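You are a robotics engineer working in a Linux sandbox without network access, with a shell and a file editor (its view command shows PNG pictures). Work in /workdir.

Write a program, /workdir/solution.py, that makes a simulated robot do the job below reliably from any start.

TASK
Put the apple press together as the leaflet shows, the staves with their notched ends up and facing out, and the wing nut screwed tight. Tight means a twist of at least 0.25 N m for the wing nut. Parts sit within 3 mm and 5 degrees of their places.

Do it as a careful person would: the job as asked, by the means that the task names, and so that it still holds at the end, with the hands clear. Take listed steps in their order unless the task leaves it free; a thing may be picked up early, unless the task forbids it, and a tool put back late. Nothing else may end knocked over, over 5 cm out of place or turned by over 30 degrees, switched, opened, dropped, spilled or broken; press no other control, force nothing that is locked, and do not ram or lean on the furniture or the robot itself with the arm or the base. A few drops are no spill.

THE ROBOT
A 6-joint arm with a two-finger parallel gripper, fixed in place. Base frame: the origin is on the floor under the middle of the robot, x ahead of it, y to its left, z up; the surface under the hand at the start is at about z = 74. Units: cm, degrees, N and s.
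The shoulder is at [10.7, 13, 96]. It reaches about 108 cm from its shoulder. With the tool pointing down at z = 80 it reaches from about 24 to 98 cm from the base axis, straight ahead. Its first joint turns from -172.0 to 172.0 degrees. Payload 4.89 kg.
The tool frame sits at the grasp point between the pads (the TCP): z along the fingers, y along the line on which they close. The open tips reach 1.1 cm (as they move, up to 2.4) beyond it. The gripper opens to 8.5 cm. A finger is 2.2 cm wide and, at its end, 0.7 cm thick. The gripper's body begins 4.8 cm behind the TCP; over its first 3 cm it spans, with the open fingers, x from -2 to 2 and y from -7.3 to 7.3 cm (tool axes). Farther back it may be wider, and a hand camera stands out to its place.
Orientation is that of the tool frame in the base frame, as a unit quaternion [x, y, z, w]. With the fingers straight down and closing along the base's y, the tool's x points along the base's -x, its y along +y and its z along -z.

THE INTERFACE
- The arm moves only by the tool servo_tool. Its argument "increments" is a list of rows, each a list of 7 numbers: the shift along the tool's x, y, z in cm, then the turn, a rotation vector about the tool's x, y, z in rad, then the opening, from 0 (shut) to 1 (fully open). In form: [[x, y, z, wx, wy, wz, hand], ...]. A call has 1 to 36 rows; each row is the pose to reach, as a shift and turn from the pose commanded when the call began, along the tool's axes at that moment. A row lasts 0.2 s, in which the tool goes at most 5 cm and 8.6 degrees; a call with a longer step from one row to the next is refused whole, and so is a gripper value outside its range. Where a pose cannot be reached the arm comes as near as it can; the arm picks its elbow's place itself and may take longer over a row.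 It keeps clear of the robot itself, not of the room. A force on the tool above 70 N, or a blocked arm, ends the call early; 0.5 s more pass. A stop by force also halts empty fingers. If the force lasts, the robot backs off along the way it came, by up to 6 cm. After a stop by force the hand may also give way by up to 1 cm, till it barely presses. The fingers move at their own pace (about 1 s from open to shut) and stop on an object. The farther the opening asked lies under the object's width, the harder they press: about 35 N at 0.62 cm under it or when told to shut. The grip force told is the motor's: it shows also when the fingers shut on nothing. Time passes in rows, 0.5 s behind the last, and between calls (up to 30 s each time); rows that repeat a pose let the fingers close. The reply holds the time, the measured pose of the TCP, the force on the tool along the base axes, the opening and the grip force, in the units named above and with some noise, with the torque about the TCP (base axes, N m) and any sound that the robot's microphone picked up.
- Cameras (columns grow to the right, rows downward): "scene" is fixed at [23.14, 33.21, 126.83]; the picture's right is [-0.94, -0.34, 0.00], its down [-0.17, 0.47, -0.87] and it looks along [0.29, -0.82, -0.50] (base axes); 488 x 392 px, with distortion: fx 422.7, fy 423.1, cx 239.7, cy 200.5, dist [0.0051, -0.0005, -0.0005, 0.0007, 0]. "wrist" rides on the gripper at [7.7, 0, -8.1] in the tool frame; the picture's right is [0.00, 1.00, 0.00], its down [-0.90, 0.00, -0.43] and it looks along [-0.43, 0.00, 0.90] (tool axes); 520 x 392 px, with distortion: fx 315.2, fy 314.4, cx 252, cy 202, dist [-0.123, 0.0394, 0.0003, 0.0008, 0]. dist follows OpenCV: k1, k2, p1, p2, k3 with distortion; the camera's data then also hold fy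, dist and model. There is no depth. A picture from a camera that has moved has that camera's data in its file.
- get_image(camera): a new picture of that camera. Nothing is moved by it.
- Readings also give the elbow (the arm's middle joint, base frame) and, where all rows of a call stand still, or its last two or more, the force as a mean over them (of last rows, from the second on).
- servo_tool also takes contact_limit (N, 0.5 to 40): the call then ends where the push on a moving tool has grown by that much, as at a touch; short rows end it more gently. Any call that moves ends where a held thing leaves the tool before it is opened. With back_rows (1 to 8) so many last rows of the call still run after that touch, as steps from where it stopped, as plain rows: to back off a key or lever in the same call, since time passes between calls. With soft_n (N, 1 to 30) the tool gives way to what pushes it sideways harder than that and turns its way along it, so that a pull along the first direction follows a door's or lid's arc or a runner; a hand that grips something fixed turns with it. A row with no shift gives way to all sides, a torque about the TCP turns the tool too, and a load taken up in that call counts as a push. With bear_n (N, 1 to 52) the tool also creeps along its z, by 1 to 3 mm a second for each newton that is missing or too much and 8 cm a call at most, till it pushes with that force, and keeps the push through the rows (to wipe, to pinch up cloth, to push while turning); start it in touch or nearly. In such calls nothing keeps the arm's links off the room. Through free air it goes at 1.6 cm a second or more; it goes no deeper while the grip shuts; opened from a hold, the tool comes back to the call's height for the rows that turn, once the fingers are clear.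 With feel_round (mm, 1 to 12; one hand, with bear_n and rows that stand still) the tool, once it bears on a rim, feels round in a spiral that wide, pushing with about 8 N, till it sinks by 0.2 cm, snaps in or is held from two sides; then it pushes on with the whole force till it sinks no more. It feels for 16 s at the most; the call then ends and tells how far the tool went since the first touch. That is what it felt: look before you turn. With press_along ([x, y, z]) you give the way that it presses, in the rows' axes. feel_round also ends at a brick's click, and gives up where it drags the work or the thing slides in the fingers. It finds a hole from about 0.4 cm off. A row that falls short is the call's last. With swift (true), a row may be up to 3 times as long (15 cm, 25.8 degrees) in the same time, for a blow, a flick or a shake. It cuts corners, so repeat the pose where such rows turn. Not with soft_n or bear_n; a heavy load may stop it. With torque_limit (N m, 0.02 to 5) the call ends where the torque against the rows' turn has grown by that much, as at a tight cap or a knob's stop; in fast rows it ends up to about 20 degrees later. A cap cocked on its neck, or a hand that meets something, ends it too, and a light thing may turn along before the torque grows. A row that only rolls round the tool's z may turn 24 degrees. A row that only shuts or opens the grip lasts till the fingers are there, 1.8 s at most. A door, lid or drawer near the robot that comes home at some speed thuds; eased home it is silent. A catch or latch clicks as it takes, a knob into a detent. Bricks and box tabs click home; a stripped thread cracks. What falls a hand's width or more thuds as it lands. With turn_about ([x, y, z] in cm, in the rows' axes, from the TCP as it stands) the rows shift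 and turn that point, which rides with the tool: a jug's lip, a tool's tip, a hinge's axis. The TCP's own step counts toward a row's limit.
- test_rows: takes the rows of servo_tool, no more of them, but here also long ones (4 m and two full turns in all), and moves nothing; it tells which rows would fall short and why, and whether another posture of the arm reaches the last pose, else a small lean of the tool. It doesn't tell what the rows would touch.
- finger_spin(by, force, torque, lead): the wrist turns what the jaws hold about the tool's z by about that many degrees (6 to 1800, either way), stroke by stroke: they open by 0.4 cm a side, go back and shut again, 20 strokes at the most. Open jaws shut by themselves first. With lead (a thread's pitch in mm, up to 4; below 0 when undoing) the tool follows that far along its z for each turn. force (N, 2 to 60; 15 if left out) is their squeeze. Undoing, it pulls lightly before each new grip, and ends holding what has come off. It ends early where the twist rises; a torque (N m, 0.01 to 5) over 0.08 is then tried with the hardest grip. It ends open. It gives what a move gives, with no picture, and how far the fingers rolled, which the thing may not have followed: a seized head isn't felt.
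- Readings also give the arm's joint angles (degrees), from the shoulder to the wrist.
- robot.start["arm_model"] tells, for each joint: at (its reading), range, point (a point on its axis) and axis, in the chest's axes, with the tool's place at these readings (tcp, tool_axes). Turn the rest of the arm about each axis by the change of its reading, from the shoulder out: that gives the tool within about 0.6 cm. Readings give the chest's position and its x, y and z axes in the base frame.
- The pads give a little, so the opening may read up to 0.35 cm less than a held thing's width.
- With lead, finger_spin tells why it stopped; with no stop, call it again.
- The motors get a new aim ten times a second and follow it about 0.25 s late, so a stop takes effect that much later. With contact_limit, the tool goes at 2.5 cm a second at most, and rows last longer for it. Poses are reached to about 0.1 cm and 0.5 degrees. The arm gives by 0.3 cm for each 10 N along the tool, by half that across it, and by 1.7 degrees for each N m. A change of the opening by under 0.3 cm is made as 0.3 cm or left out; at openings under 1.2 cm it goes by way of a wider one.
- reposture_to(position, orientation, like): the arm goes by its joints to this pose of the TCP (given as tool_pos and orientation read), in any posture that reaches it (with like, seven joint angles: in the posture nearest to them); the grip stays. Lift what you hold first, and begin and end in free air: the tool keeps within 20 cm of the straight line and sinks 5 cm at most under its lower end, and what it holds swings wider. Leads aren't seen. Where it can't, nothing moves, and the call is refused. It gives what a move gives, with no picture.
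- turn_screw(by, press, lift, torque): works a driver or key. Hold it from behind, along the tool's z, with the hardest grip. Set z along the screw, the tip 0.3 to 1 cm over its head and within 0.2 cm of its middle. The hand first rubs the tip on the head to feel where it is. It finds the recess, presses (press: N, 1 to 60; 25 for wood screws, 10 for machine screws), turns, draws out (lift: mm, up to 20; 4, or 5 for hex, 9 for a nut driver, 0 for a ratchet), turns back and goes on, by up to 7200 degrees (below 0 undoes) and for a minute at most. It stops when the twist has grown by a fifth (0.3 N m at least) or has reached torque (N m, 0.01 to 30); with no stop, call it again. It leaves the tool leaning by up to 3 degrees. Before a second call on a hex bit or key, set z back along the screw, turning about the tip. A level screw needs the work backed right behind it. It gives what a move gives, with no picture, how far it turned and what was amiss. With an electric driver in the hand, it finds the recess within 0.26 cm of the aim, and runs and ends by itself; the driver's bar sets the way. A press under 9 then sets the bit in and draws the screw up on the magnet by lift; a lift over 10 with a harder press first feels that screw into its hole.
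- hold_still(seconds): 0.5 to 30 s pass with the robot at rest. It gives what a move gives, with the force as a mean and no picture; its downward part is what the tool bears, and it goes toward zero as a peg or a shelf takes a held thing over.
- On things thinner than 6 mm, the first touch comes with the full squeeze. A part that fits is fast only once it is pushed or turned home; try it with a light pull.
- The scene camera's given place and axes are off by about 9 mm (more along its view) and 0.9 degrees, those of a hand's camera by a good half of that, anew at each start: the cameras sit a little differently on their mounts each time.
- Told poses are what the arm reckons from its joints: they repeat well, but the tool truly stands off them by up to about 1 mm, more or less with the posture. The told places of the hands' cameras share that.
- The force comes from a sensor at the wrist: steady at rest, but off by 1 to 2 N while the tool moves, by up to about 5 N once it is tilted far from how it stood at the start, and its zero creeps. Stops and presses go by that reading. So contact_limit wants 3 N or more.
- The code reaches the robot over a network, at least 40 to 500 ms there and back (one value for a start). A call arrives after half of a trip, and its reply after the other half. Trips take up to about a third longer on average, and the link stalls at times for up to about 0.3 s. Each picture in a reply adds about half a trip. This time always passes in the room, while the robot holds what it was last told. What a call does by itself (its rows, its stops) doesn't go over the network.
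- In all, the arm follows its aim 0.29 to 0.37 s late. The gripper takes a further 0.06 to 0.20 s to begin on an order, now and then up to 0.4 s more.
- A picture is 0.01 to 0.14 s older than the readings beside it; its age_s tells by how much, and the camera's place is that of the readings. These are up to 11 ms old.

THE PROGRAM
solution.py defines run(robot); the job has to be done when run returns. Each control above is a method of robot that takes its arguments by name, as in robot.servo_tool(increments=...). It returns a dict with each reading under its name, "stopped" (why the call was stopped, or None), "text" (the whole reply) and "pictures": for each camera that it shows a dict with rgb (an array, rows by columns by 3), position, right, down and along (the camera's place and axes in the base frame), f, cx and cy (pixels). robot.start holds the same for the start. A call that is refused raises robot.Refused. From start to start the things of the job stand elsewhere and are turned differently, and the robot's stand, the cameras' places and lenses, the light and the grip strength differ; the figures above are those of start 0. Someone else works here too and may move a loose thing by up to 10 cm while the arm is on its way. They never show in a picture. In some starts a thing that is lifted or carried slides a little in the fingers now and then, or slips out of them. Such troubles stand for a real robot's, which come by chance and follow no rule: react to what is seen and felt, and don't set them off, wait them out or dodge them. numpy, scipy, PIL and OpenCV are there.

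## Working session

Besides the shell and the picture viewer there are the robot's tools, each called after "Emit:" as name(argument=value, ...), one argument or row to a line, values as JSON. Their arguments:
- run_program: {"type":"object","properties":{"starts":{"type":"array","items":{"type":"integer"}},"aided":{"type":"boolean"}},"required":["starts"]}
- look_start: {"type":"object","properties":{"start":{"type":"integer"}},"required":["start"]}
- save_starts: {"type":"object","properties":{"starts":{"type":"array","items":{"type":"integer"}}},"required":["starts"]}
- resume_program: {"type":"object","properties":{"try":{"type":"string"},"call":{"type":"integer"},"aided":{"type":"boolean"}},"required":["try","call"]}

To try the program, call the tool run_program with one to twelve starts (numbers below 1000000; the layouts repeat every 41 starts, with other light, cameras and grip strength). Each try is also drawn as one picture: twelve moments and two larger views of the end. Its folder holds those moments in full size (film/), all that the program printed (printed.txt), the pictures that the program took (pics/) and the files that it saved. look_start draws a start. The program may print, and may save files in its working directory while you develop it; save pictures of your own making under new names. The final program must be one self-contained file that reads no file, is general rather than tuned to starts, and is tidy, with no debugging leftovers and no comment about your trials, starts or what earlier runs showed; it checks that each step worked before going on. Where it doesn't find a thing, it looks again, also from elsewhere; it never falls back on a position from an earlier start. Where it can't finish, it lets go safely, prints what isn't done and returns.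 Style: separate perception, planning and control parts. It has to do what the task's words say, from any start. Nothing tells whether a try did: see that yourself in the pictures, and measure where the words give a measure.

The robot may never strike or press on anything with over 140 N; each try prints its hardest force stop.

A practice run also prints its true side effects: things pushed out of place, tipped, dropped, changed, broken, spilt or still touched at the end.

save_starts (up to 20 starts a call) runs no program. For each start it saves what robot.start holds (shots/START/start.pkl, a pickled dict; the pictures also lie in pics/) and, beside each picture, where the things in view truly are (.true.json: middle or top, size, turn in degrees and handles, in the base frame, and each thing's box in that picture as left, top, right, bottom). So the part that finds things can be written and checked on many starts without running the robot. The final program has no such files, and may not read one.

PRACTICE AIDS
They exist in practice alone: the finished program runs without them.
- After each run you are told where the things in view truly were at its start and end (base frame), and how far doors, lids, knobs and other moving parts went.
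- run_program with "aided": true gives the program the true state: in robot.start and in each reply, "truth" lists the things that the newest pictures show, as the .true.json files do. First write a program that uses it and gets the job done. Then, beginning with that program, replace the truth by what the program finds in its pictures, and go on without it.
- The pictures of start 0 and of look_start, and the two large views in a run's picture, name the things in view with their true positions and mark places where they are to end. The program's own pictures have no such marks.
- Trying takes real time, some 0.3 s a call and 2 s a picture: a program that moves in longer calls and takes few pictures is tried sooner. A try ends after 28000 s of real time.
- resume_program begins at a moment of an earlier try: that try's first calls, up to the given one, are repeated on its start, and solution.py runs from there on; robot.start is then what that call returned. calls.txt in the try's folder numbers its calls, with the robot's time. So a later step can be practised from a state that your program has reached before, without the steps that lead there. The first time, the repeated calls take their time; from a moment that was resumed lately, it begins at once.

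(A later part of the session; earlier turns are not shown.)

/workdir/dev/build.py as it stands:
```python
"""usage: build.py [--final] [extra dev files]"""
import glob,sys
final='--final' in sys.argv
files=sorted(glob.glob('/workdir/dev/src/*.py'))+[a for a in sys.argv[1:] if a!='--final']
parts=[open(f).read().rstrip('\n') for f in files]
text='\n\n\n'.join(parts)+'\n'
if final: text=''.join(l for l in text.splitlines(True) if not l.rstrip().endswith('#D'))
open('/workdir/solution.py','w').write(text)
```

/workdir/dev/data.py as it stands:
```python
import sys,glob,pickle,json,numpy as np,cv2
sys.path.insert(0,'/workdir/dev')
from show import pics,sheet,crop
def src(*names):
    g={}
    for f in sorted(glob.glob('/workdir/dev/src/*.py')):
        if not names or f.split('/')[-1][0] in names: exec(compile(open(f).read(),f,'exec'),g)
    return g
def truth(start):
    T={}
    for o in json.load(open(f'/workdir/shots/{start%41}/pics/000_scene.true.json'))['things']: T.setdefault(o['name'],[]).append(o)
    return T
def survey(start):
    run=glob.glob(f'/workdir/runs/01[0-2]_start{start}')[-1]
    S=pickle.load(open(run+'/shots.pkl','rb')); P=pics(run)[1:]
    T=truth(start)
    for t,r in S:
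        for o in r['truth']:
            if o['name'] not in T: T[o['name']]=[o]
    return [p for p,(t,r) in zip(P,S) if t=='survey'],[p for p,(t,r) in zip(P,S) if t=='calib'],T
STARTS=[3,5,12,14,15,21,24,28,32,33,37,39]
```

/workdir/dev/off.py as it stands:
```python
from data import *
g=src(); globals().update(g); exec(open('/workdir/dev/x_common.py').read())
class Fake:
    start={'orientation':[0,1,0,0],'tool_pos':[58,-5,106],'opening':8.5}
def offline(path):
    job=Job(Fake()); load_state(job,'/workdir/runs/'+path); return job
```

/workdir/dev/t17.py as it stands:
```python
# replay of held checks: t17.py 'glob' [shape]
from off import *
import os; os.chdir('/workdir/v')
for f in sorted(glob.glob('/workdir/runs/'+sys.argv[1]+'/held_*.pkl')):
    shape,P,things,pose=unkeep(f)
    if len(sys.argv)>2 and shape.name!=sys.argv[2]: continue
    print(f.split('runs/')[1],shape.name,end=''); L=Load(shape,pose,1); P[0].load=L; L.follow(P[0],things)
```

Emit:
run_program(
  starts=[5,6,7,8,9,10,11,12],
  aided=true,
)

```text
start 5: the program ran to its end; ended at 1068 s after 486 calls; force stops 0; side effects: none; picture: runs/024_start5/film.png
truly, at the start (base frame, cm): press base middle [45.6, -58.5, 84.0], turned -138.0 degrees; oak stave middle [81.0, -58.6, 79.5], turned 58.0 degrees; oak stave middle [82.2, -44.5, 79.5], turned 160.0 degrees; oak stave middle [80.3, -31.8, 79.5], turned -28.0 degrees; oak stave middle [59.2, -41.9, 79.5], turned 121.0 degrees; oak stave middle [59.6, -65.2, 79.5], turned 142.0 degrees; oak stave middle [63.9, -62.6, 79.5], turned 174.0 degrees; oak stave middle [76.5, -53.7, 79.5], turned 103.0 degrees; oak stave middle [43.6, -37.9, 79.5], turned 101.0 degrees; steel strainer middle [38.3, -80.6, 75.2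], turned 113.0 degrees; iron hoop middle [24.3, -68.9, 74.9], turned -129.0 degrees; beech follower middle [28.7, -99.3, 78.6], turned 119.0 degrees; pressing block middle [82.4, -24.5, 75.2], turned 113.0 degrees; brass collar middle [37.3, -43.0, 74.6], turned 8.0 degrees; wing nut middle [64.2, -34.1, 75.2], turned -32.0 degrees
truly, at the end (base frame, cm): press base middle [45.6, -58.5, 84.0], turned -138.0 degrees; oak stave middle [41.8, -63.4, 82.5], turned -48.0 degrees; oak stave middle [50.4, -63.9, 82.5], turned 42.0 degrees; oak stave middle [42.3, -54.8, 82.5], turned -138.0 degrees; oak stave middle [50.9, -55.3, 82.5], turned 132.0 degrees; oak stave middle [46.0, -65.4, 82.5], turned -3.0 degrees; oak stave middle [46.7, -53.3, 82.5], turned 177.0 degrees; oak stave middle [40.3, -59.0, 82.5], turned -93.0 degrees; oak stave middle [52.4, -59.7, 82.5], turned 87.0 degrees; iron hoop middle [46.3, -59.3, 86.5], turned 42.0 degrees; beech follower middle [46.4, -59.3, 84.0], turned -162.0 degrees; pressing block middle [46.4, -59.3, 89.8], turned -138.0 degrees; brass collar middle [46.3, -59.3, 91.6], turned -119.0 degrees; wing nut middle [46.4, -59.4, 93.9], turned 115.0 degrees
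-6.2, 3.0, 5.2] 5.57 
   turn 180 [-0.37 -0.13 -0.1 ] [-0.16, -0.13, 0.08] t 995.4  [-7.0, 6.2, 5.2] 5.57 
   turn 180 [-0.23 -0.06 -0.11] [-0.06, -0.08, 0.07] t 1006.3  [-3.8, 2.3, 4.1] 5.57 
   turn 180 [-0.2  -0.06 -0.09] [-0.34, -0.12, 0.07] t 1017.8  [-4.5, 4.7, 4.9] 5.57 
   turn 180 [-0.17 -0.06 -0.11] [0.03, -0.11, 0.09] t 1028.7  [-4.2, 2.6, 3.6] 5.57 
   turn 180 [-0.1  -0.03 -0.09] [-0.03, 0.01, 0.07] t 1039.7  [-3.7, 2.1, 4.0] 5.57 
   turn 175 [-0.12 -0.03 -0.07] [0.0, 0.02, -0.31] t 1050.2 stopped in row 10: the torque grew by the amount asked; the commanded pose is now the measured one [-0.2, 0.9, 0.5] 5.57 
   twist [0.08, 0.0, 0.47]
   tight after 2224.8644174970623
    support hoop 0.80 of 381
    support follower 0.92 of 42
    support block 0.64 of 151
    support collar 0.23 of 40
    support wing nut 0.91 of 104
The press is put together and its wing nut is tight.

start 6: the program ran to its end; ended at 790 s after 421 calls; force stops 0; side effects: none; picture: runs/024_start6/film.png
truly, at the start (base frame, cm): press base middle [50.2, -40.9, 84.0], turned -89.0 degrees; oak stave middle [58.6, 1.2, 79.5], turned 113.0 degrees; oak stave middle [34.8, -32.2, 79.5], turned -178.0 degrees; oak stave middle [40.8, 1.8, 79.5], turned 11.0 degrees; oak stave middle [67.9, -13.7, 79.5], turned 21.0 degrees; oak stave middle [50.4, 3.7, 79.5], turned -89.0 degrees; oak stave middle [63.8, -20.8, 79.5], turned -140.0 degrees; oak stave middle [40.1, -11.5, 79.5], turned 132.0 degrees; oak stave middle [44.9, -25.2, 79.5], turned -75.0 degrees; steel strainer middle [60.1, -60.1, 75.2], turned -133.0 degrees; iron hoop middle [39.9, -69.8, 74.9], turned 77.0 degrees; beech follower middle [62.5, -75.1, 78.6], turned 67.0 degrees; pressing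 block middle [33.3, -41.3, 75.2], turned 69.0 degrees; brass collar middle [65.4, -39.7, 74.6], turned -164.0 degrees; wing nut middle [74.9, -8.9, 75.2], turned 127.0 degrees
truly, at the end (base frame, cm): press base middle [50.2, -40.9, 84.0], turned -89.0 degrees; oak stave middle [55.6, -36.5, 82.5], turned 136.0 degrees; oak stave middle [57.4, -40.8, 82.5], turned 91.0 degrees; oak stave middle [51.4, -46.9, 82.5], turned 1.0 degrees; oak stave middle [47.0, -36.6, 82.5], turned -134.0 degrees; oak stave middle [55.7, -45.1, 82.5], turned 45.0 degrees; oak stave middle [47.1, -45.2, 82.5], turned -45.0 degrees; oak stave middle [45.3, -40.9, 82.5], turned -89.0 degrees; oak stave middle [51.3, -34.8, 82.5], turned -180.0 degrees; iron hoop middle [51.3, -40.8, 86.5], turned -90.0 degrees; beech follower middle [51.4, -40.9, 84.0], turned 165.0 degrees; pressing block middle [51.3, -40.8, 89.8], turned 90.0 degrees; brass collar middle [51.4, -40.8, 91.6], turned 76.0 degrees; wing nut middle [51.4, -40.8, 93.9], turned 178.0 degrees
 t 718.2  [-3.2, 0.1, 4.4] 5.55 
   turn 180 [-0.13 -0.04 -0.08] [0.01, 0.0, 0.04] t 728.1  [-3.7, 0.0, 4.5] 5.55 
   turn 180 [-0.16 -0.1  -0.05] [0.03, -0.09, 0.05] t 738.1  [-4.4, 0.2, 4.8] 5.55 
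   turn 180 [-0.1  -0.07 -0.1 ] [0.07, -0.02, 0.04] t 747.7  [-4.1, 0.0, 2.6] 5.55 
   turn 180 [-0.1  -0.06 -0.07] [0.06, 0.01, 0.04] t 757.3  [-2.9, -0.8, 2.2] 5.55 
   turn 180 [-0.16 -0.09 -0.05] [0.02, 0.05, 0.03] t 766.2  [-1.1, 0.9, 4.4] 5.55 
   turn 123 [-0.03 -0.02 -0.11] [-0.11, 0.01, -0.32] t 775.9 stopped in row 9: the torque grew by the amount asked; the commanded pose is now the measured one [0.4, 0.6, 0.2] 5.55 
   twist [0.0, -0.02, 0.43]
   tight after 2173.014318130643
    support hoop 0.87 of 369
    support follower 0.90 of 48
    support block 0.65 of 164
    support collar 0.43 of 75
    support wing nut 0.90 of 111
The press is put together and its wing nut is tight.

start 7: the program ran to its end; ended at 791 s after 419 calls; force stops 0; side effects: none; picture: runs/024_start7/film.png
truly, at the start (base frame, cm): press base middle [53.4, -42.1, 84.0], turned -82.0 degrees; oak stave middle [44.6, -1.9, 79.5], turned -5.0 degrees; oak stave middle [45.5, -13.6, 79.5], turned -75.0 degrees; oak stave middle [65.0, -21.3, 79.5], turned -98.0 degrees; oak stave middle [57.2, -0.8, 79.5], turned 116.0 degrees; oak stave middle [79.2, -22.1, 79.5], turned -166.0 degrees; oak stave middle [42.5, -23.0, 79.5], turned 177.0 degrees; oak stave middle [41.7, -15.9, 79.5], turned -80.0 degrees; oak stave middle [37.3, -33.4, 79.5], turned 169.0 degrees; steel strainer middle [60.3, -70.3, 75.2], turned 128.0 degrees; iron hoop middle [42.2, -69.5, 74.9], turned -90.0 degrees; beech follower middle [60.1, -90.0, 78.6], turned 99.0 degrees; pressing block middle [36.2, -44.4, 75.2], turned 66.0 degrees; brass collar middle [31.4, -12.9, 74.6], turned -59.0 degrees; wing nut middle [70.5, 0.7, 75.2], turned 6.0 degrees; stave holder middle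 [56.0, -18.0, 75.3], turned -90.0 degrees
truly, at the end (base frame, cm): press base middle [53.4, -42.1, 84.0], turned -82.0 degrees; oak stave middle [58.2, -37.1, 82.5], turned 143.0 degrees; oak stave middle [55.4, -48.0, 82.5], turned 8.0 degrees; oak stave middle [59.3, -45.7, 82.5], turned 53.0 degrees; oak stave middle [53.7, -36.0, 82.5], turned -172.0 degrees; oak stave middle [60.5, -41.1, 82.5], turned 98.0 degrees; oak stave middle [48.5, -42.8, 82.5], turned -82.0 degrees; oak stave middle [50.8, -46.8, 82.5], turned -37.0 degrees; oak stave middle [49.7, -38.3, 82.5], turned -128.0 degrees; iron hoop middle [54.5, -41.9, 86.5], turned 98.0 degrees; beech follower middle [54.5, -42.0, 84.0], turned 56.0 degrees; pressing block middle [54.5, -41.9, 89.8], turned 98.0 degrees; brass collar middle [54.5, -41.9, 91.6], turned -105.0 degrees; wing nut middle [54.5, -42.0, 93.9], turned 173.0 degrees
 720.9  [0.1, -0.3, 4.2] 5.56 
   turn 180 [ 0.09  0.04 -0.11] [-0.07, 0.03, 0.04] t 730.4  [1.3, 3.0, 3.6] 5.56 
   turn 180 [ 0.13  0.05 -0.09] [0.0, -0.01, 0.04] t 740.0  [1.9, -1.2, 3.5] 5.56 
   turn 180 [ 0.12  0.06 -0.09] [0.09, 0.04, 0.05] t 749.7  [1.5, -1.4, 4.5] 5.56 
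   turn 180 [ 0.12  0.05 -0.09] [0.01, 0.02, 0.05] t 759.2  [1.9, -0.8, 5.2] 5.56 
   turn 180 [ 0.14  0.07 -0.12] [0.02, -0.07, 0.04] t 768.8  [0.0, -0.5, 2.9] 5.56 
   turn 124 [ 0.07  0.08 -0.11] [0.08, -0.01, -0.24] t 777.9 stopped in row 9: the torque grew by the amount asked; the commanded pose is now the measured one [0.2, -0.5, -1.0] 5.56 
   twist [0.06, -0.01, 0.43]
   tight after 2172.701285116009
    support hoop 0.94 of 366
    support follower 0.99 of 43
    support block 0.72 of 157
    support collar 0.29 of 68
    support wing nut 0.92 of 110
The press is put together and its wing nut is tight.

start 8: the program ran to its end; ended at 984 s after 567 calls; force stops 0; side effects: none; picture: runs/024_start8/film.png
truly, at the start (base frame, cm): press base middle [51.2, -44.1, 84.0], turned -90.0 degrees; oak stave middle [43.4, -11.1, 79.5], turned -109.0 degrees; oak stave middle [48.8, -16.7, 79.5], turned -21.0 degrees; oak stave middle [47.6, -0.3, 79.5], turned -61.0 degrees; oak stave middle [65.0, -1.0, 79.5], turned 13.0 degrees; oak stave middle [46.2, -26.6, 79.5], turned 82.0 degrees; oak stave middle [53.8, 3.2, 79.5], turned -78.0 degrees; oak stave middle [69.6, -30.5, 79.5], turned -70.0 degrees; oak stave middle [39.7, -3.5, 79.5], turned 132.0 degrees; steel strainer middle [59.1, -62.7, 75.2], turned 145.0 degrees; iron hoop middle [37.9, -69.6, 74.9], turned 92.0 degrees; beech follower middle [53.2, -76.5, 78.6], turned 98.0 degrees; pressing block middle [34.0, -39.7, 75.2], turned -159.0 degrees; brass collar middle [32.5, -17.7, 74.6], turned 126.0 degrees; wing nut middle [37.9, -30.1, 75.2], turned 87.0 degrees
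truly, at the end (base frame, cm): press base middle [51.2, -44.1, 84.0], turned -90.0 degrees; oak stave middle [52.3, -50.2, 82.5], turned 0.0 degrees; oak stave middle [48.1, -39.7, 82.5], turned -135.0 degrees; oak stave middle [58.4, -44.1, 82.5], turned 90.0 degrees; oak stave middle [56.6, -39.8, 82.5], turned 134.0 degrees; oak stave middle [46.2, -44.0, 82.5], turned -90.0 degrees; oak stave middle [52.3, -38.0, 82.5], turned 180.0 degrees; oak stave middle [56.6, -48.4, 82.5], turned 45.0 degrees; oak stave middle [48.0, -48.3, 82.5], turned -45.0 degrees; iron hoop middle [52.4, -44.1, 86.5], turned -90.0 degrees; beech follower middle [52.4, -44.1, 84.0], turned 123.0 degrees; pressing block middle [52.4, -44.0, 89.8], turned 90.0 degrees; brass collar middle [52.4, -44.0, 91.6], turned -172.0 degrees; wing nut middle [52.3, -44.1, 93.9], turned 174.0 degrees
 t 916.6  [0.0, -0.2, 4.0] 5.56 
   turn 180 [-0.11 -0.07 -0.07] [0.06, 0.07, 0.02] t 925.8  [-1.7, -2.0, 2.7] 5.56 
   turn 180 [-0.14 -0.08 -0.09] [-0.12, -0.03, 0.03] t 934.5  [-1.3, 2.4, 4.9] 5.56 
   turn 180 [-0.07 -0.03 -0.07] [0.07, 0.13, 0.05] t 943.7  [1.3, -1.5, 1.2] 5.56 
   turn 180 [-0.14 -0.09 -0.11] [0.11, 0.05, 0.03] t 952.9  [-1.3, -1.7, 2.3] 5.56 
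   turn 180 [-0.13 -0.05 -0.09] [0.03, 0.11, 0.02] t 962.0  [0.7, 0.1, 2.2] 5.56 
   turn 126 [-0.03 -0.07 -0.09] [0.06, 0.18, -0.45] t 970.8 stopped in row 9: the torque grew by the amount asked; the commanded pose is now the measured one [1.1, 0.3, -0.7] 5.56 
   twist [0.05, -0.18, 0.48]
   tight after 2175.8262006584
    support hoop 0.94 of 370
    support follower 0.99 of 44
    support block 0.79 of 156
    support collar 0.31 of 69
    support wing nut 0.97 of 113
The press is put together and its wing nut is tight.

start 9: the program ran to its end; ended at 740 s after 415 calls; force stops 0; side effects: none; picture: runs/024_start9/film.png
truly, at the start (base frame, cm): press base middle [63.8, 21.6, 84.0], turned -43.0 degrees; oak stave middle [79.5, 43.9, 79.5], turned 120.0 degrees; oak stave middle [80.5, 35.6, 79.5], turned -163.0 degrees; oak stave middle [58.5, 55.4, 79.5], turned 46.0 degrees; oak stave middle [68.6, 39.3, 79.5], turned -64.0 degrees; oak stave middle [46.8, 40.4, 79.5], turned 13.0 degrees; oak stave middle [36.3, 31.6, 79.5], turned 4.0 degrees; oak stave middle [41.3, 23.6, 79.5], turned 171.0 degrees; oak stave middle [51.6, 62.2, 79.5], turned -64.0 degrees; steel strainer middle [85.1, 16.6, 75.2], turned -32.0 degrees; iron hoop middle [78.5, 0.2, 74.9], turned 127.0 degrees; beech follower middle [104.1, 6.8, 78.6], turned -123.0 degrees; pressing block middle [49.2, 33.5, 75.2], turned -146.0 degrees; brass collar middle [33.3, 52.4, 74.6], turned 164.0 degrees; wing nut middle [40.7, 65.4, 75.2], turned 75.0 degrees
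truly, at the end (base frame, cm): press base middle [63.8, 21.6, 84.0], turned -43.0 degrees; oak stave middle [64.3, 28.6, 82.5], turned -177.0 degrees; oak stave middle [60.1, 26.6, 82.5], turned -133.0 degrees; oak stave middle [70.6, 22.8, 82.5], turned 92.0 degrees; oak stave middle [64.8, 16.4, 82.5], turned 2.0 degrees; oak stave middle [60.4, 18.0, 82.5], turned -43.0 degrees; oak stave middle [68.7, 27.0, 82.5], turned 138.0 degrees; oak stave middle [69.0, 18.4, 82.5], turned 47.0 degrees; oak stave middle [58.5, 22.2, 82.5], turned -87.0 degrees; steel strainer middle [64.5, 22.6, 78.2], turned 167.0 degrees; iron hoop middle [64.6, 22.5, 86.5], turned 137.0 degrees; beech follower middle [64.5, 22.6, 84.0], turned -58.0 degrees; pressing block middle [64.5, 22.6, 89.8], turned 137.0 degrees; brass collar middle [64.5, 22.5, 91.6], turned 131.0 degrees; wing nut middle [64.6, 22.5, 93.9], turned -118.0 degrees
 180 [ 0.05 -0.18 -0.11] [-0.08, -0.31, 0.05] t 677.8  [-2.0, -2.3, 2.0] 5.58 
   turn 180 [ 0.03 -0.24 -0.08] [0.06, -0.11, 0.05] t 687.1  [-2.9, -3.1, 2.6] 5.61 
   turn 180 [ 0.05 -0.15 -0.11] [0.04, -0.22, 0.05] t 697.2  [-1.9, -2.9, 2.5] 5.61 
   turn 180 [ 0.02 -0.15 -0.11] [-0.06, 0.03, 0.05] t 706.9  [-1.0, -2.4, 3.9] 5.61 
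   turn 180 [ 0.   -0.13 -0.08] [-0.05, 0.08, 0.05] t 716.9  [-0.3, 0.3, 2.7] 5.61 
   turn 122 [ 0.02 -0.04 -0.06] [-0.15, 0.01, -0.29] t 725.3 stopped in row 9: the torque grew by the amount asked; the commanded pose is now the measured one [-0.7, 0.8, 0.9] 5.58 
   twist [-0.25, 0.25, 0.29]
   twist [0.02, -0.06, 0.48]
   tight after 2173.4742085121447
    support hoop 0.84 of 378
    support follower 0.86 of 45
    support block 0.56 of 145
    support collar 0.35 of 45
    support wing nut 0.88 of 107
The press is put together and its wing nut is tight.

start 10: the program ran to its end; ended at 792 s after 401 calls; force stops 0; side effects: none; picture: runs/024_start10/film.png
truly, at the start (base frame, cm): press base middle [22.6, -79.9, 84.0], turned -89.0 degrees; oak stave middle [55.6, -55.1, 79.5], turned 87.0 degrees; oak stave middle [64.1, -79.8, 79.5], turned -80.0 degrees; oak stave middle [43.9, -53.7, 79.5], turned -40.0 degrees; oak stave middle [56.3, -68.1, 79.5], turned -23.0 degrees; oak stave middle [35.6, -74.1, 79.5], turned -88.0 degrees; oak stave middle [49.9, -53.9, 79.5], turned 83.0 degrees; oak stave middle [57.2, -86.7, 79.5], turned -65.0 degrees; oak stave middle [44.6, -84.6, 79.5], turned 101.0 degrees; steel strainer middle [3.7, -81.1, 75.2], turned -83.0 degrees; iron hoop middle [-4.6, -58.0, 74.9], turned -93.0 degrees; beech follower middle [-12.1, -90.5, 78.6], turned 51.0 degrees; pressing block middle [33.4, -56.5, 75.2], turned -20.0 degrees; brass collar middle [45.4, -60.8, 74.6], turned -20.0 degrees; wing nut middle [63.0, -61.2, 75.2], turned -58.0 degrees
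truly, at the end (base frame, cm): press base middle [22.6, -79.9, 84.0], turned -89.0 degrees; oak stave middle [28.1, -84.1, 82.5], turned 46.0 degrees; oak stave middle [23.8, -85.9, 82.5], turned 1.0 degrees; oak stave middle [19.4, -75.6, 82.5], turned -134.0 degrees; oak stave middle [17.7, -79.9, 82.5], turned -90.0 degrees; oak stave middle [19.5, -84.2, 82.5], turned -44.0 degrees; oak stave middle [28.0, -75.5, 82.5], turned 136.0 degrees; oak stave middle [23.7, -73.8, 82.5], turned -179.0 degrees; oak stave middle [29.8, -79.8, 82.5], turned 91.0 degrees; iron hoop middle [23.7, -79.8, 86.5], turned 90.0 degrees; beech follower middle [23.7, -79.8, 84.0], turned 107.0 degrees; pressing block middle [23.7, -79.8, 89.8], turned 90.0 degrees; brass collar middle [23.7, -79.9, 91.6], turned -108.0 degrees; wing nut middle [23.7, -79.9, 93.9], turned 144.0 degrees; leaflet middle [20.8, -104.7, 87.3], turned 169.0 degrees
0.12] [0.01, 0.0, 0.03] t 723.1  [-2.4, 2.3, 2.5] 5.55 
   turn 180 [-0.29 -0.01 -0.08] [-0.03, 0.01, 0.04] t 733.5  [-4.4, 6.1, 2.9] 5.55 
   turn 180 [-0.34  0.01 -0.08] [-0.27, -0.11, 0.04] t 743.8  [-5.8, 6.1, 1.9] 5.55 
   turn 180 [-0.41 -0.04 -0.1 ] [0.05, -0.1, 0.03] t 753.7  [-5.8, 7.2, 4.6] 5.59 
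   turn 180 [-0.35 -0.01 -0.09] [0.16, 0.02, 0.04] t 764.4  [-2.6, 3.4, 4.8] 5.59 
   turn 123 [-0.22 -0.12 -0.04] [0.02, 0.04, -0.31] t 774.3 stopped in row 9: the torque grew by the amount asked; the commanded pose is now the measured one [-0.4, 0.8, 1.7] 5.55 
   twist [-0.12, -0.23, 0.36]
   twist [0.25, 0.27, 0.4]
   twist [-0.09, -0.3, 0.54]
   tight after 2173.4533150807115
    support hoop 0.94 of 366
    support follower 0.94 of 38
    support block 0.78 of 159
    support collar 0.20 of 73
    support wing nut 0.92 of 110
The press is put together and its wing nut is tight.

start 11: the program ran to its end; ended at 844 s after 411 calls; force stops 0; side effects: none; picture: runs/024_start11/film.png
truly, at the start (base frame, cm): press base middle [62.2, -41.2, 84.0], turned -83.0 degrees; oak stave middle [59.6, -2.7, 79.5], turned 18.0 degrees; oak stave middle [81.0, -31.6, 79.5], turned -101.0 degrees; oak stave middle [61.4, -27.0, 79.5], turned 71.0 degrees; oak stave middle [82.4, -19.4, 79.5], turned -47.0 degrees; oak stave middle [59.9, -13.3, 79.5], turned 27.0 degrees; oak stave middle [48.0, 1.4, 79.5], turned 77.0 degrees; oak stave middle [80.8, -49.7, 79.5], turned -47.0 degrees; oak stave middle [55.7, -26.6, 79.5], turned 12.0 degrees; steel strainer middle [71.5, -59.0, 75.2], turned -90.0 degrees; iron hoop middle [53.3, -69.2, 74.9], turned 149.0 degrees; beech follower middle [75.5, -72.8, 78.6], turned 138.0 degrees; pressing block middle [51.3, -20.3, 75.2], turned -4.0 degrees; brass collar middle [60.8, 2.8, 74.6], turned -132.0 degrees; wing nut middle [79.5, 2.6, 75.2], turned -47.0 degrees
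truly, at the end (base frame, cm): press base middle [62.2, -41.2, 84.0], turned -83.0 degrees; oak stave middle [58.5, -37.3, 82.5], turned -128.0 degrees; oak stave middle [64.0, -47.1, 82.5], turned 7.0 degrees; oak stave middle [67.1, -36.3, 82.5], turned 141.0 degrees; oak stave middle [62.6, -35.0, 82.5], turned -174.0 degrees; oak stave middle [69.4, -40.4, 82.5], turned 96.0 degrees; oak stave middle [57.3, -41.8, 82.5], turned -83.0 degrees; oak stave middle [68.1, -44.8, 82.5], turned 51.0 degrees; oak stave middle [59.5, -45.8, 82.5], turned -38.0 degrees; iron hoop middle [63.3, -41.0, 86.5], turned -84.0 degrees; beech follower middle [63.3, -41.1, 84.0], turned 114.0 degrees; pressing block middle [63.3, -41.0, 89.8], turned 97.0 degrees; brass collar middle [63.3, -41.0, 91.6], turned 140.0 degrees; wing nut middle [63.3, -41.1, 93.9], turned -178.0 degrees
   turn 180 [-0.22 -0.16 -0.1 ] [0.07, 0.01, 0.04] t 773.3  [-5.7, 1.0, 4.1] 5.56 
   turn 180 [-0.19 -0.13 -0.08] [-0.03, -0.05, 0.04] t 783.8  [-5.4, 0.7, 2.4] 5.56 
   turn 180 [-0.23 -0.15 -0.08] [0.12, 0.11, 0.04] t 794.4  [-4.9, 0.8, 4.9] 5.56 
   turn 180 [-0.29 -0.2  -0.1 ] [0.11, -0.03, 0.04] t 805.0  [-3.3, 0.0, 2.7] 5.56 
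   turn 180 [-0.24 -0.2  -0.09] [-0.03, -0.09, 0.04] t 815.1  [-5.4, 0.5, 4.2] 5.56 
   turn 124 [-0.13 -0.24 -0.17] [-0.05, -0.02, -0.4] t 825.1 stopped in row 9: the torque grew by the amount asked; the commanded pose is now the measured one [-2.8, 1.0, 0.8] 5.56 
   twist [0.01, 0.13, 0.23]
   twist [-0.03, -0.03, 0.44]
   tight after 2174.71808426177
    support hoop 0.91 of 360
    support follower 1.00 of 44
    support block 0.65 of 152
    support collar 0.37 of 69
    support wing nut 0.85 of 110
The press is put together and its wing nut is tight.

start 12: the program ran to its end; ended at 698 s after 407 calls; force stops 0; side effects: none; picture: runs/024_start12/film.png
truly, at the start (base frame, cm): press base middle [79.6, -18.5, 84.0], turned -19.0 degrees; oak stave middle [74.5, 17.9, 79.5], turned 132.0 degrees; oak stave middle [68.9, 0.6, 79.5], turned -45.0 degrees; oak stave middle [57.1, -12.9, 79.5], turned 0.0 degrees; oak stave middle [93.5, 11.0, 79.5], turned 18.0 degrees; oak stave middle [58.3, 18.3, 79.5], turned 118.0 degrees; oak stave middle [83.0, 20.9, 79.5], turned 15.0 degrees; oak stave middle [73.4, 5.8, 79.5], turned -146.0 degrees; oak stave middle [56.6, 8.6, 79.5], turned -9.0 degrees; steel strainer middle [59.8, -24.9, 75.2], turned -86.0 degrees; iron hoop middle [68.1, -55.6, 74.9], turned -33.0 degrees; beech follower middle [100.8, -50.9, 78.6], turned -148.0 degrees; pressing block middle [59.0, -5.9, 75.2], turned 9.0 degrees; brass collar middle [66.9, 8.3, 74.6], turned 5.0 degrees; wing nut middle [71.5, 28.8, 75.2], turned -52.0 degrees; stave holder middle [81.0, 7.0, 75.3], turned -90.0 degrees
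truly, at the end (base frame, cm): press base middle [79.6, -18.5, 84.0], turned -19.0 degrees; oak stave middle [82.7, -22.9, 82.5], turned 26.0 degrees; oak stave middle [82.0, -11.7, 82.5], turned 161.0 degrees; oak stave middle [85.7, -19.4, 82.5], turned 71.0 degrees; oak stave middle [74.5, -20.1, 82.5], turned -64.0 degrees; oak stave middle [77.4, -12.0, 82.5], turned -154.0 degrees; oak stave middle [78.0, -23.2, 82.5], turned -19.0 degrees; oak stave middle [85.5, -14.8, 82.5], turned 116.0 degrees; oak stave middle [74.3, -15.4, 82.5], turned -110.0 degrees; steel strainer middle [80.0, -17.4, 78.2], turned -169.0 degrees; iron hoop middle [80.0, -17.5, 86.5], turned -19.0 degrees; beech follower middle [80.1, -17.4, 84.0], turned -149.0 degrees; pressing block middle [80.0, -17.4, 89.8], turned -19.0 degrees; brass collar middle [80.0, -17.4, 91.6], turned -129.0 degrees; wing nut middle [80.0, -17.5, 93.9], turned -155.0 degrees
  turn 180 [ 0.13  0.21 -0.09] [-0.01, -0.25, 0.02] t 640.9  [3.6, -0.3, 1.4] 5.57 
   turn 180 [ 0.11  0.16 -0.11] [-0.05, 0.15, 0.03] t 650.4  [3.8, 0.5, 2.6] 5.57 
   turn 180 [ 0.08  0.12 -0.09] [-0.05, 0.04, 0.03] t 658.8  [4.0, 0.4, 2.6] 5.57 
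   turn 180 [ 0.08  0.11 -0.09] [-0.16, -0.06, 0.02] t 667.7  [3.4, 0.9, 2.8] 5.57 
   turn 180 [ 0.05  0.12 -0.09] [-0.11, 0.1, 0.03] t 676.4  [3.8, 0.3, 4.7] 5.57 
   turn 122 [ 0.03  0.01 -0.06] [-0.09, -0.22, -0.39] t 684.6 stopped in row 9: the torque grew by the amount asked; the commanded pose is now the measured one [2.5, -1.3, 0.1] 5.57 
   twist [-0.07, -0.01, 0.42]
   twist [-0.11, -0.08, 0.52]
   tight after 2173.025493188879
    support hoop 0.94 of 361
    support follower 0.96 of 43
    support block 0.74 of 157
    support collar 0.31 of 72
    support wing nut 0.96 of 110
The press is put together and its wing nut is tight.
```

```bash
cd /workdir/dev
sed -i 's/^g=src(); globals().update(g); exec(open(.*$/g=src(); exec(open("\/workdir\/dev\/x_common.py").read(),g); globals().update(g)/' off.py
python3 rep.py 024 | grep -v '^ *$' | grep -E "==|>>|SLID|seat1|!!!!|c\.[345]|s\.[012]|h\(\.[012]" | grep -vE "tight|^    s\." | cut -c1-230; python3 t17.py '023*' collar; python3 - <<'E'
import glob,re,numpy as np,collections
D=collections.defaultdict(list)
for f in glob.glob('/workdir/runs/024*/printed.txt'):
    for l in open(f):
        m=re.match(r'(\w[\w ]*) \[.*cost ([\d.inf]+) (\w+) lean (\d+)',l)
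        if m: name=m[1]+(m[4] if m[1]=='stave' else '')
        m=re.match(r'\s+seat (\d+) short (\S+) err \[(.*)\]',l)
        if m and float(m[2])<.7: D[name].append([float(m[2])]+[float(x) for x in m[3].split()])
for k,v in D.items(): v=np.array(v); print(k,len(v),v.mean(0).round(3),v.std(0).round(3),np.abs(v).max(0))
E
```

```text
== 024_start5
   >> Setback: the strainer slipped out of the fingers
   >> hunt strainer 1.00 [ 38.4  -80.66  75.1 ] lean 0
stave   0.5/40 c.71 c.71 h(.37 .32 .38) SLID[-0.02, -0.25, 0.12, -1.02, 0.27, 0.21] b.73/2 b.69/7!!!! seat0:0.10 s.46
stave   1.6/32 c.84 c.84 h(.39 .43 .41) SLID[0.0, -0.0, -0.32, 0.0, 0.0, 0.0] b.63/5 b.60/5!! seat0:0.07 s.41
   >> Setback: the hoop slipped out of the fingers
   >> hunt hoop 0.84 [ 24.36 -68.73  74.84] lean 1
block   0.6/0 c.80 c.86 h(.39 .57 .49) SLID[0.0, 0.0, -0.26, 0.0, 0.0, 0.0] b.73/9! seat0:0.01 s.76
== 024_start6
stave   0.5/40 c.80 c.67 h(.58 .31 .45) b.70/6 b.58/6!!!! seat0:0.05 s.59
== 024_start7
follower1.9/44 c.96 c.82 h(.91 .75 .76) b.00/0! seat0:0.02 s.00
collar  3.6/24 c.87 c.70 h(.85 .87 .80) SLID[-0.0, 0.0, -0.28, 0.0, 0.0, 0.0] b.79/3! seat0:-0.27 s.99
wing nutH3.0/45 c.61 c.56 h(.71 .64 .63)!
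== 024_start8
stave   0.5/40 c.64 c.52 h(.91 .49 .76) b.82/4 b.81/4! seat0:-0.00 s.80
stave   1.3/32 c.95 c.95 h(.50 .73 .66) SLID[0.0, 0.0, -0.23, 0.0, 0.0, 0.0] b.90/0 b.72/3!!! seat0:0.04 s.61
   >> Setback: the stave slipped out of the fingers
   >> hunt stave 0.97 [63.32  6.88 74.63] lean 91
   >> hunt stave 0.69 [63.34  6.88 75.04] lean 90
stave   1.6/32 c.95 c.94 h(.45 .67 .58) SLID[0.0, -0.0, -0.16, 0.0, 0.0, 0.0] b.90/4 b.75/3!!!! seat0:1.73 h(.59 .35 .67) SLID[-0.09, 0.55, -0.05, 2.09, 0.55, 0.03] b.90/4 b.82/4! seat1:-0.06 s.54
stave   2.3/24 c.80 c.74 h(.64 .69 .59) SLID[0.0, -0.0, -0.11, 0.0, 0.0, 0.0] b.68/4 b.71/4!!!! seat0:1.45 h(.46 .75 .75) SLID[-0.02, 0.03, -0.3, 0.4, 0.1, -0.17] b.71/2 b.76/3!!!! seat1:-0.06 s.68
   >> Setback: the stave stands otherwise than was thought
stave   H5.0/45 s.89 c.00 s.85 c.00 h(.32 .35 .80) SLID[-0.04, -0.01, 0.15, -0.08, 0.27, 0.14]!
   >> Setback: the follower slipped out of the fingers
   >> hunt follower 0.96 [ 53.24 -76.56  78.55] lean 0
   >> hunt wing nut 0.98 [ 34.07 -59.91  75.12] lean 90
== 024_start9
stave   0.5/40 c.95 c.89 h(.75 .38 .75) SLID[-0.0, 0.23, 0.03, -0.1, 0.01, -0.0] b.69/4 b.45/6!! seat0:0.05 s.81
stave   0.5/40 c.83 c.67 h(.65 .37 .70) SLID[0.03, -0.25, 0.04, 0.0, -0.11, 0.1] b.66/3 b.63/3!!! seat0:0.04 s.81
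== 024_start10
stave   1.7/24 c.94 c.94 h(.51 .70 .60) SLID[0.0, -0.0, -0.55, 0.0, 0.0, 0.0] b.90/3 b.75/3!! seat0:-0.01 s.68
follower1.3/28 c.97 c.95 h(.91 .86 .75) b.63/3! seat0:0.01 s.00
wing nutH3.0/45 c.94 c.88 h(.71 .75 .74) SLID[-0.0, -0.0, -0.15, 0.0, 0.0, 0.0]!
== 024_start11
wing nutH3.0/45 c.93 c.92 h(.49 .79 .74) SLID[0.0, 0.0, -0.17, 0.0, 0.0, 0.0]!
== 024_start12
stave   0.5/40 c.94 c.84 h(.77 .60 .78) SLID[-0.05, 0.27, -0.07, 0.36, 0.31, 0.12] b.91/9 b.81/8!! seat0:-0.03 s.81
stave   1.8/24 c.94 c.94 h(.77 .71 .61) b.58/8 b.89/1!!!! seat0:0.02 s.62
023_start1/held_0510_13.pkl collar  held 0.83 0.19 0.67 [0. 0. 0. 0. 0. 0.]
023_start2/held_0623_16.pkl collar  held 0.74 0.60 0.56 [0. 0. 0. 0. 0. 0.]
023_start3/held_0637_15.pkl collar  held 0.88 0.79 0.78 [0. 0. 0. 0. 0. 0.]
023_start4/held_0523_13.pkl collar  held 0.70 0.17 0.62 [0. 0. 0. 0. 0. 0.]
strainer 8 [ 0.004  0.    -0.   ] [0.043 0.039 0.033] [0.07 0.06 0.06]
stave40 29 [ 0.006 -0.043  0.014] [0.033 0.031 0.047] [0.1  0.11 0.1 ]
stave32 5 [ 0.008 -0.012 -0.034] [0.05  0.055 0.039] [0.07 0.09 0.1 ]
stave24 30 [ 0.001 -0.029  0.002] [0.026 0.049 0.04 ] [0.06 0.16 0.09]
hoop 8 [-0.001 -0.016  0.005] [0.033 0.034 0.03 ] [0.06 0.05 0.06]
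follower 8 [ 0.034 -0.016 -0.005] [0.039 0.022 0.026] [0.13 0.04 0.05]
block 8 [ 0.    -0.018 -0.02 ] [0.018 0.02  0.017] [0.03 0.05 0.05]
collar 8 [-0.016  0.035 -0.011] [0.098 0.046 0.037] [0.27 0.1  0.07]
wing nut 8 [-0.115  0.01   0.011] [0.041 0.032 0.048] [0.17 0.05 0.08]
```

```bash
cd /workdir; wc -l dev/src/*.py dev/x_common.py dev/build.py; ls runs | tail -30
```

```text
   241 dev/src/a_geometry.py
   175 dev/src/b_shapes.py
   272 dev/src/c_pictures.py
   285 dev/src/d_find.py
   445 dev/src/e_plan.py
   110 dev/src/f_arm.py
   449 dev/src/g_job.py
    52 dev/x_common.py
     8 dev/build.py
  2037 total
010_start37
010_start39
010_start5
011_start0
012_start0
013_start0
014_start0
015_start0
016_start0
017_start0
018_start0
019_start0
020_start0
021_start0
022_start1
022_start2
022_start3
022_start4
023_start1
023_start2
023_start3
023_start4
024_start10
024_start11
024_start12
024_start5
024_start6
024_start7
024_start8
024_start9
```

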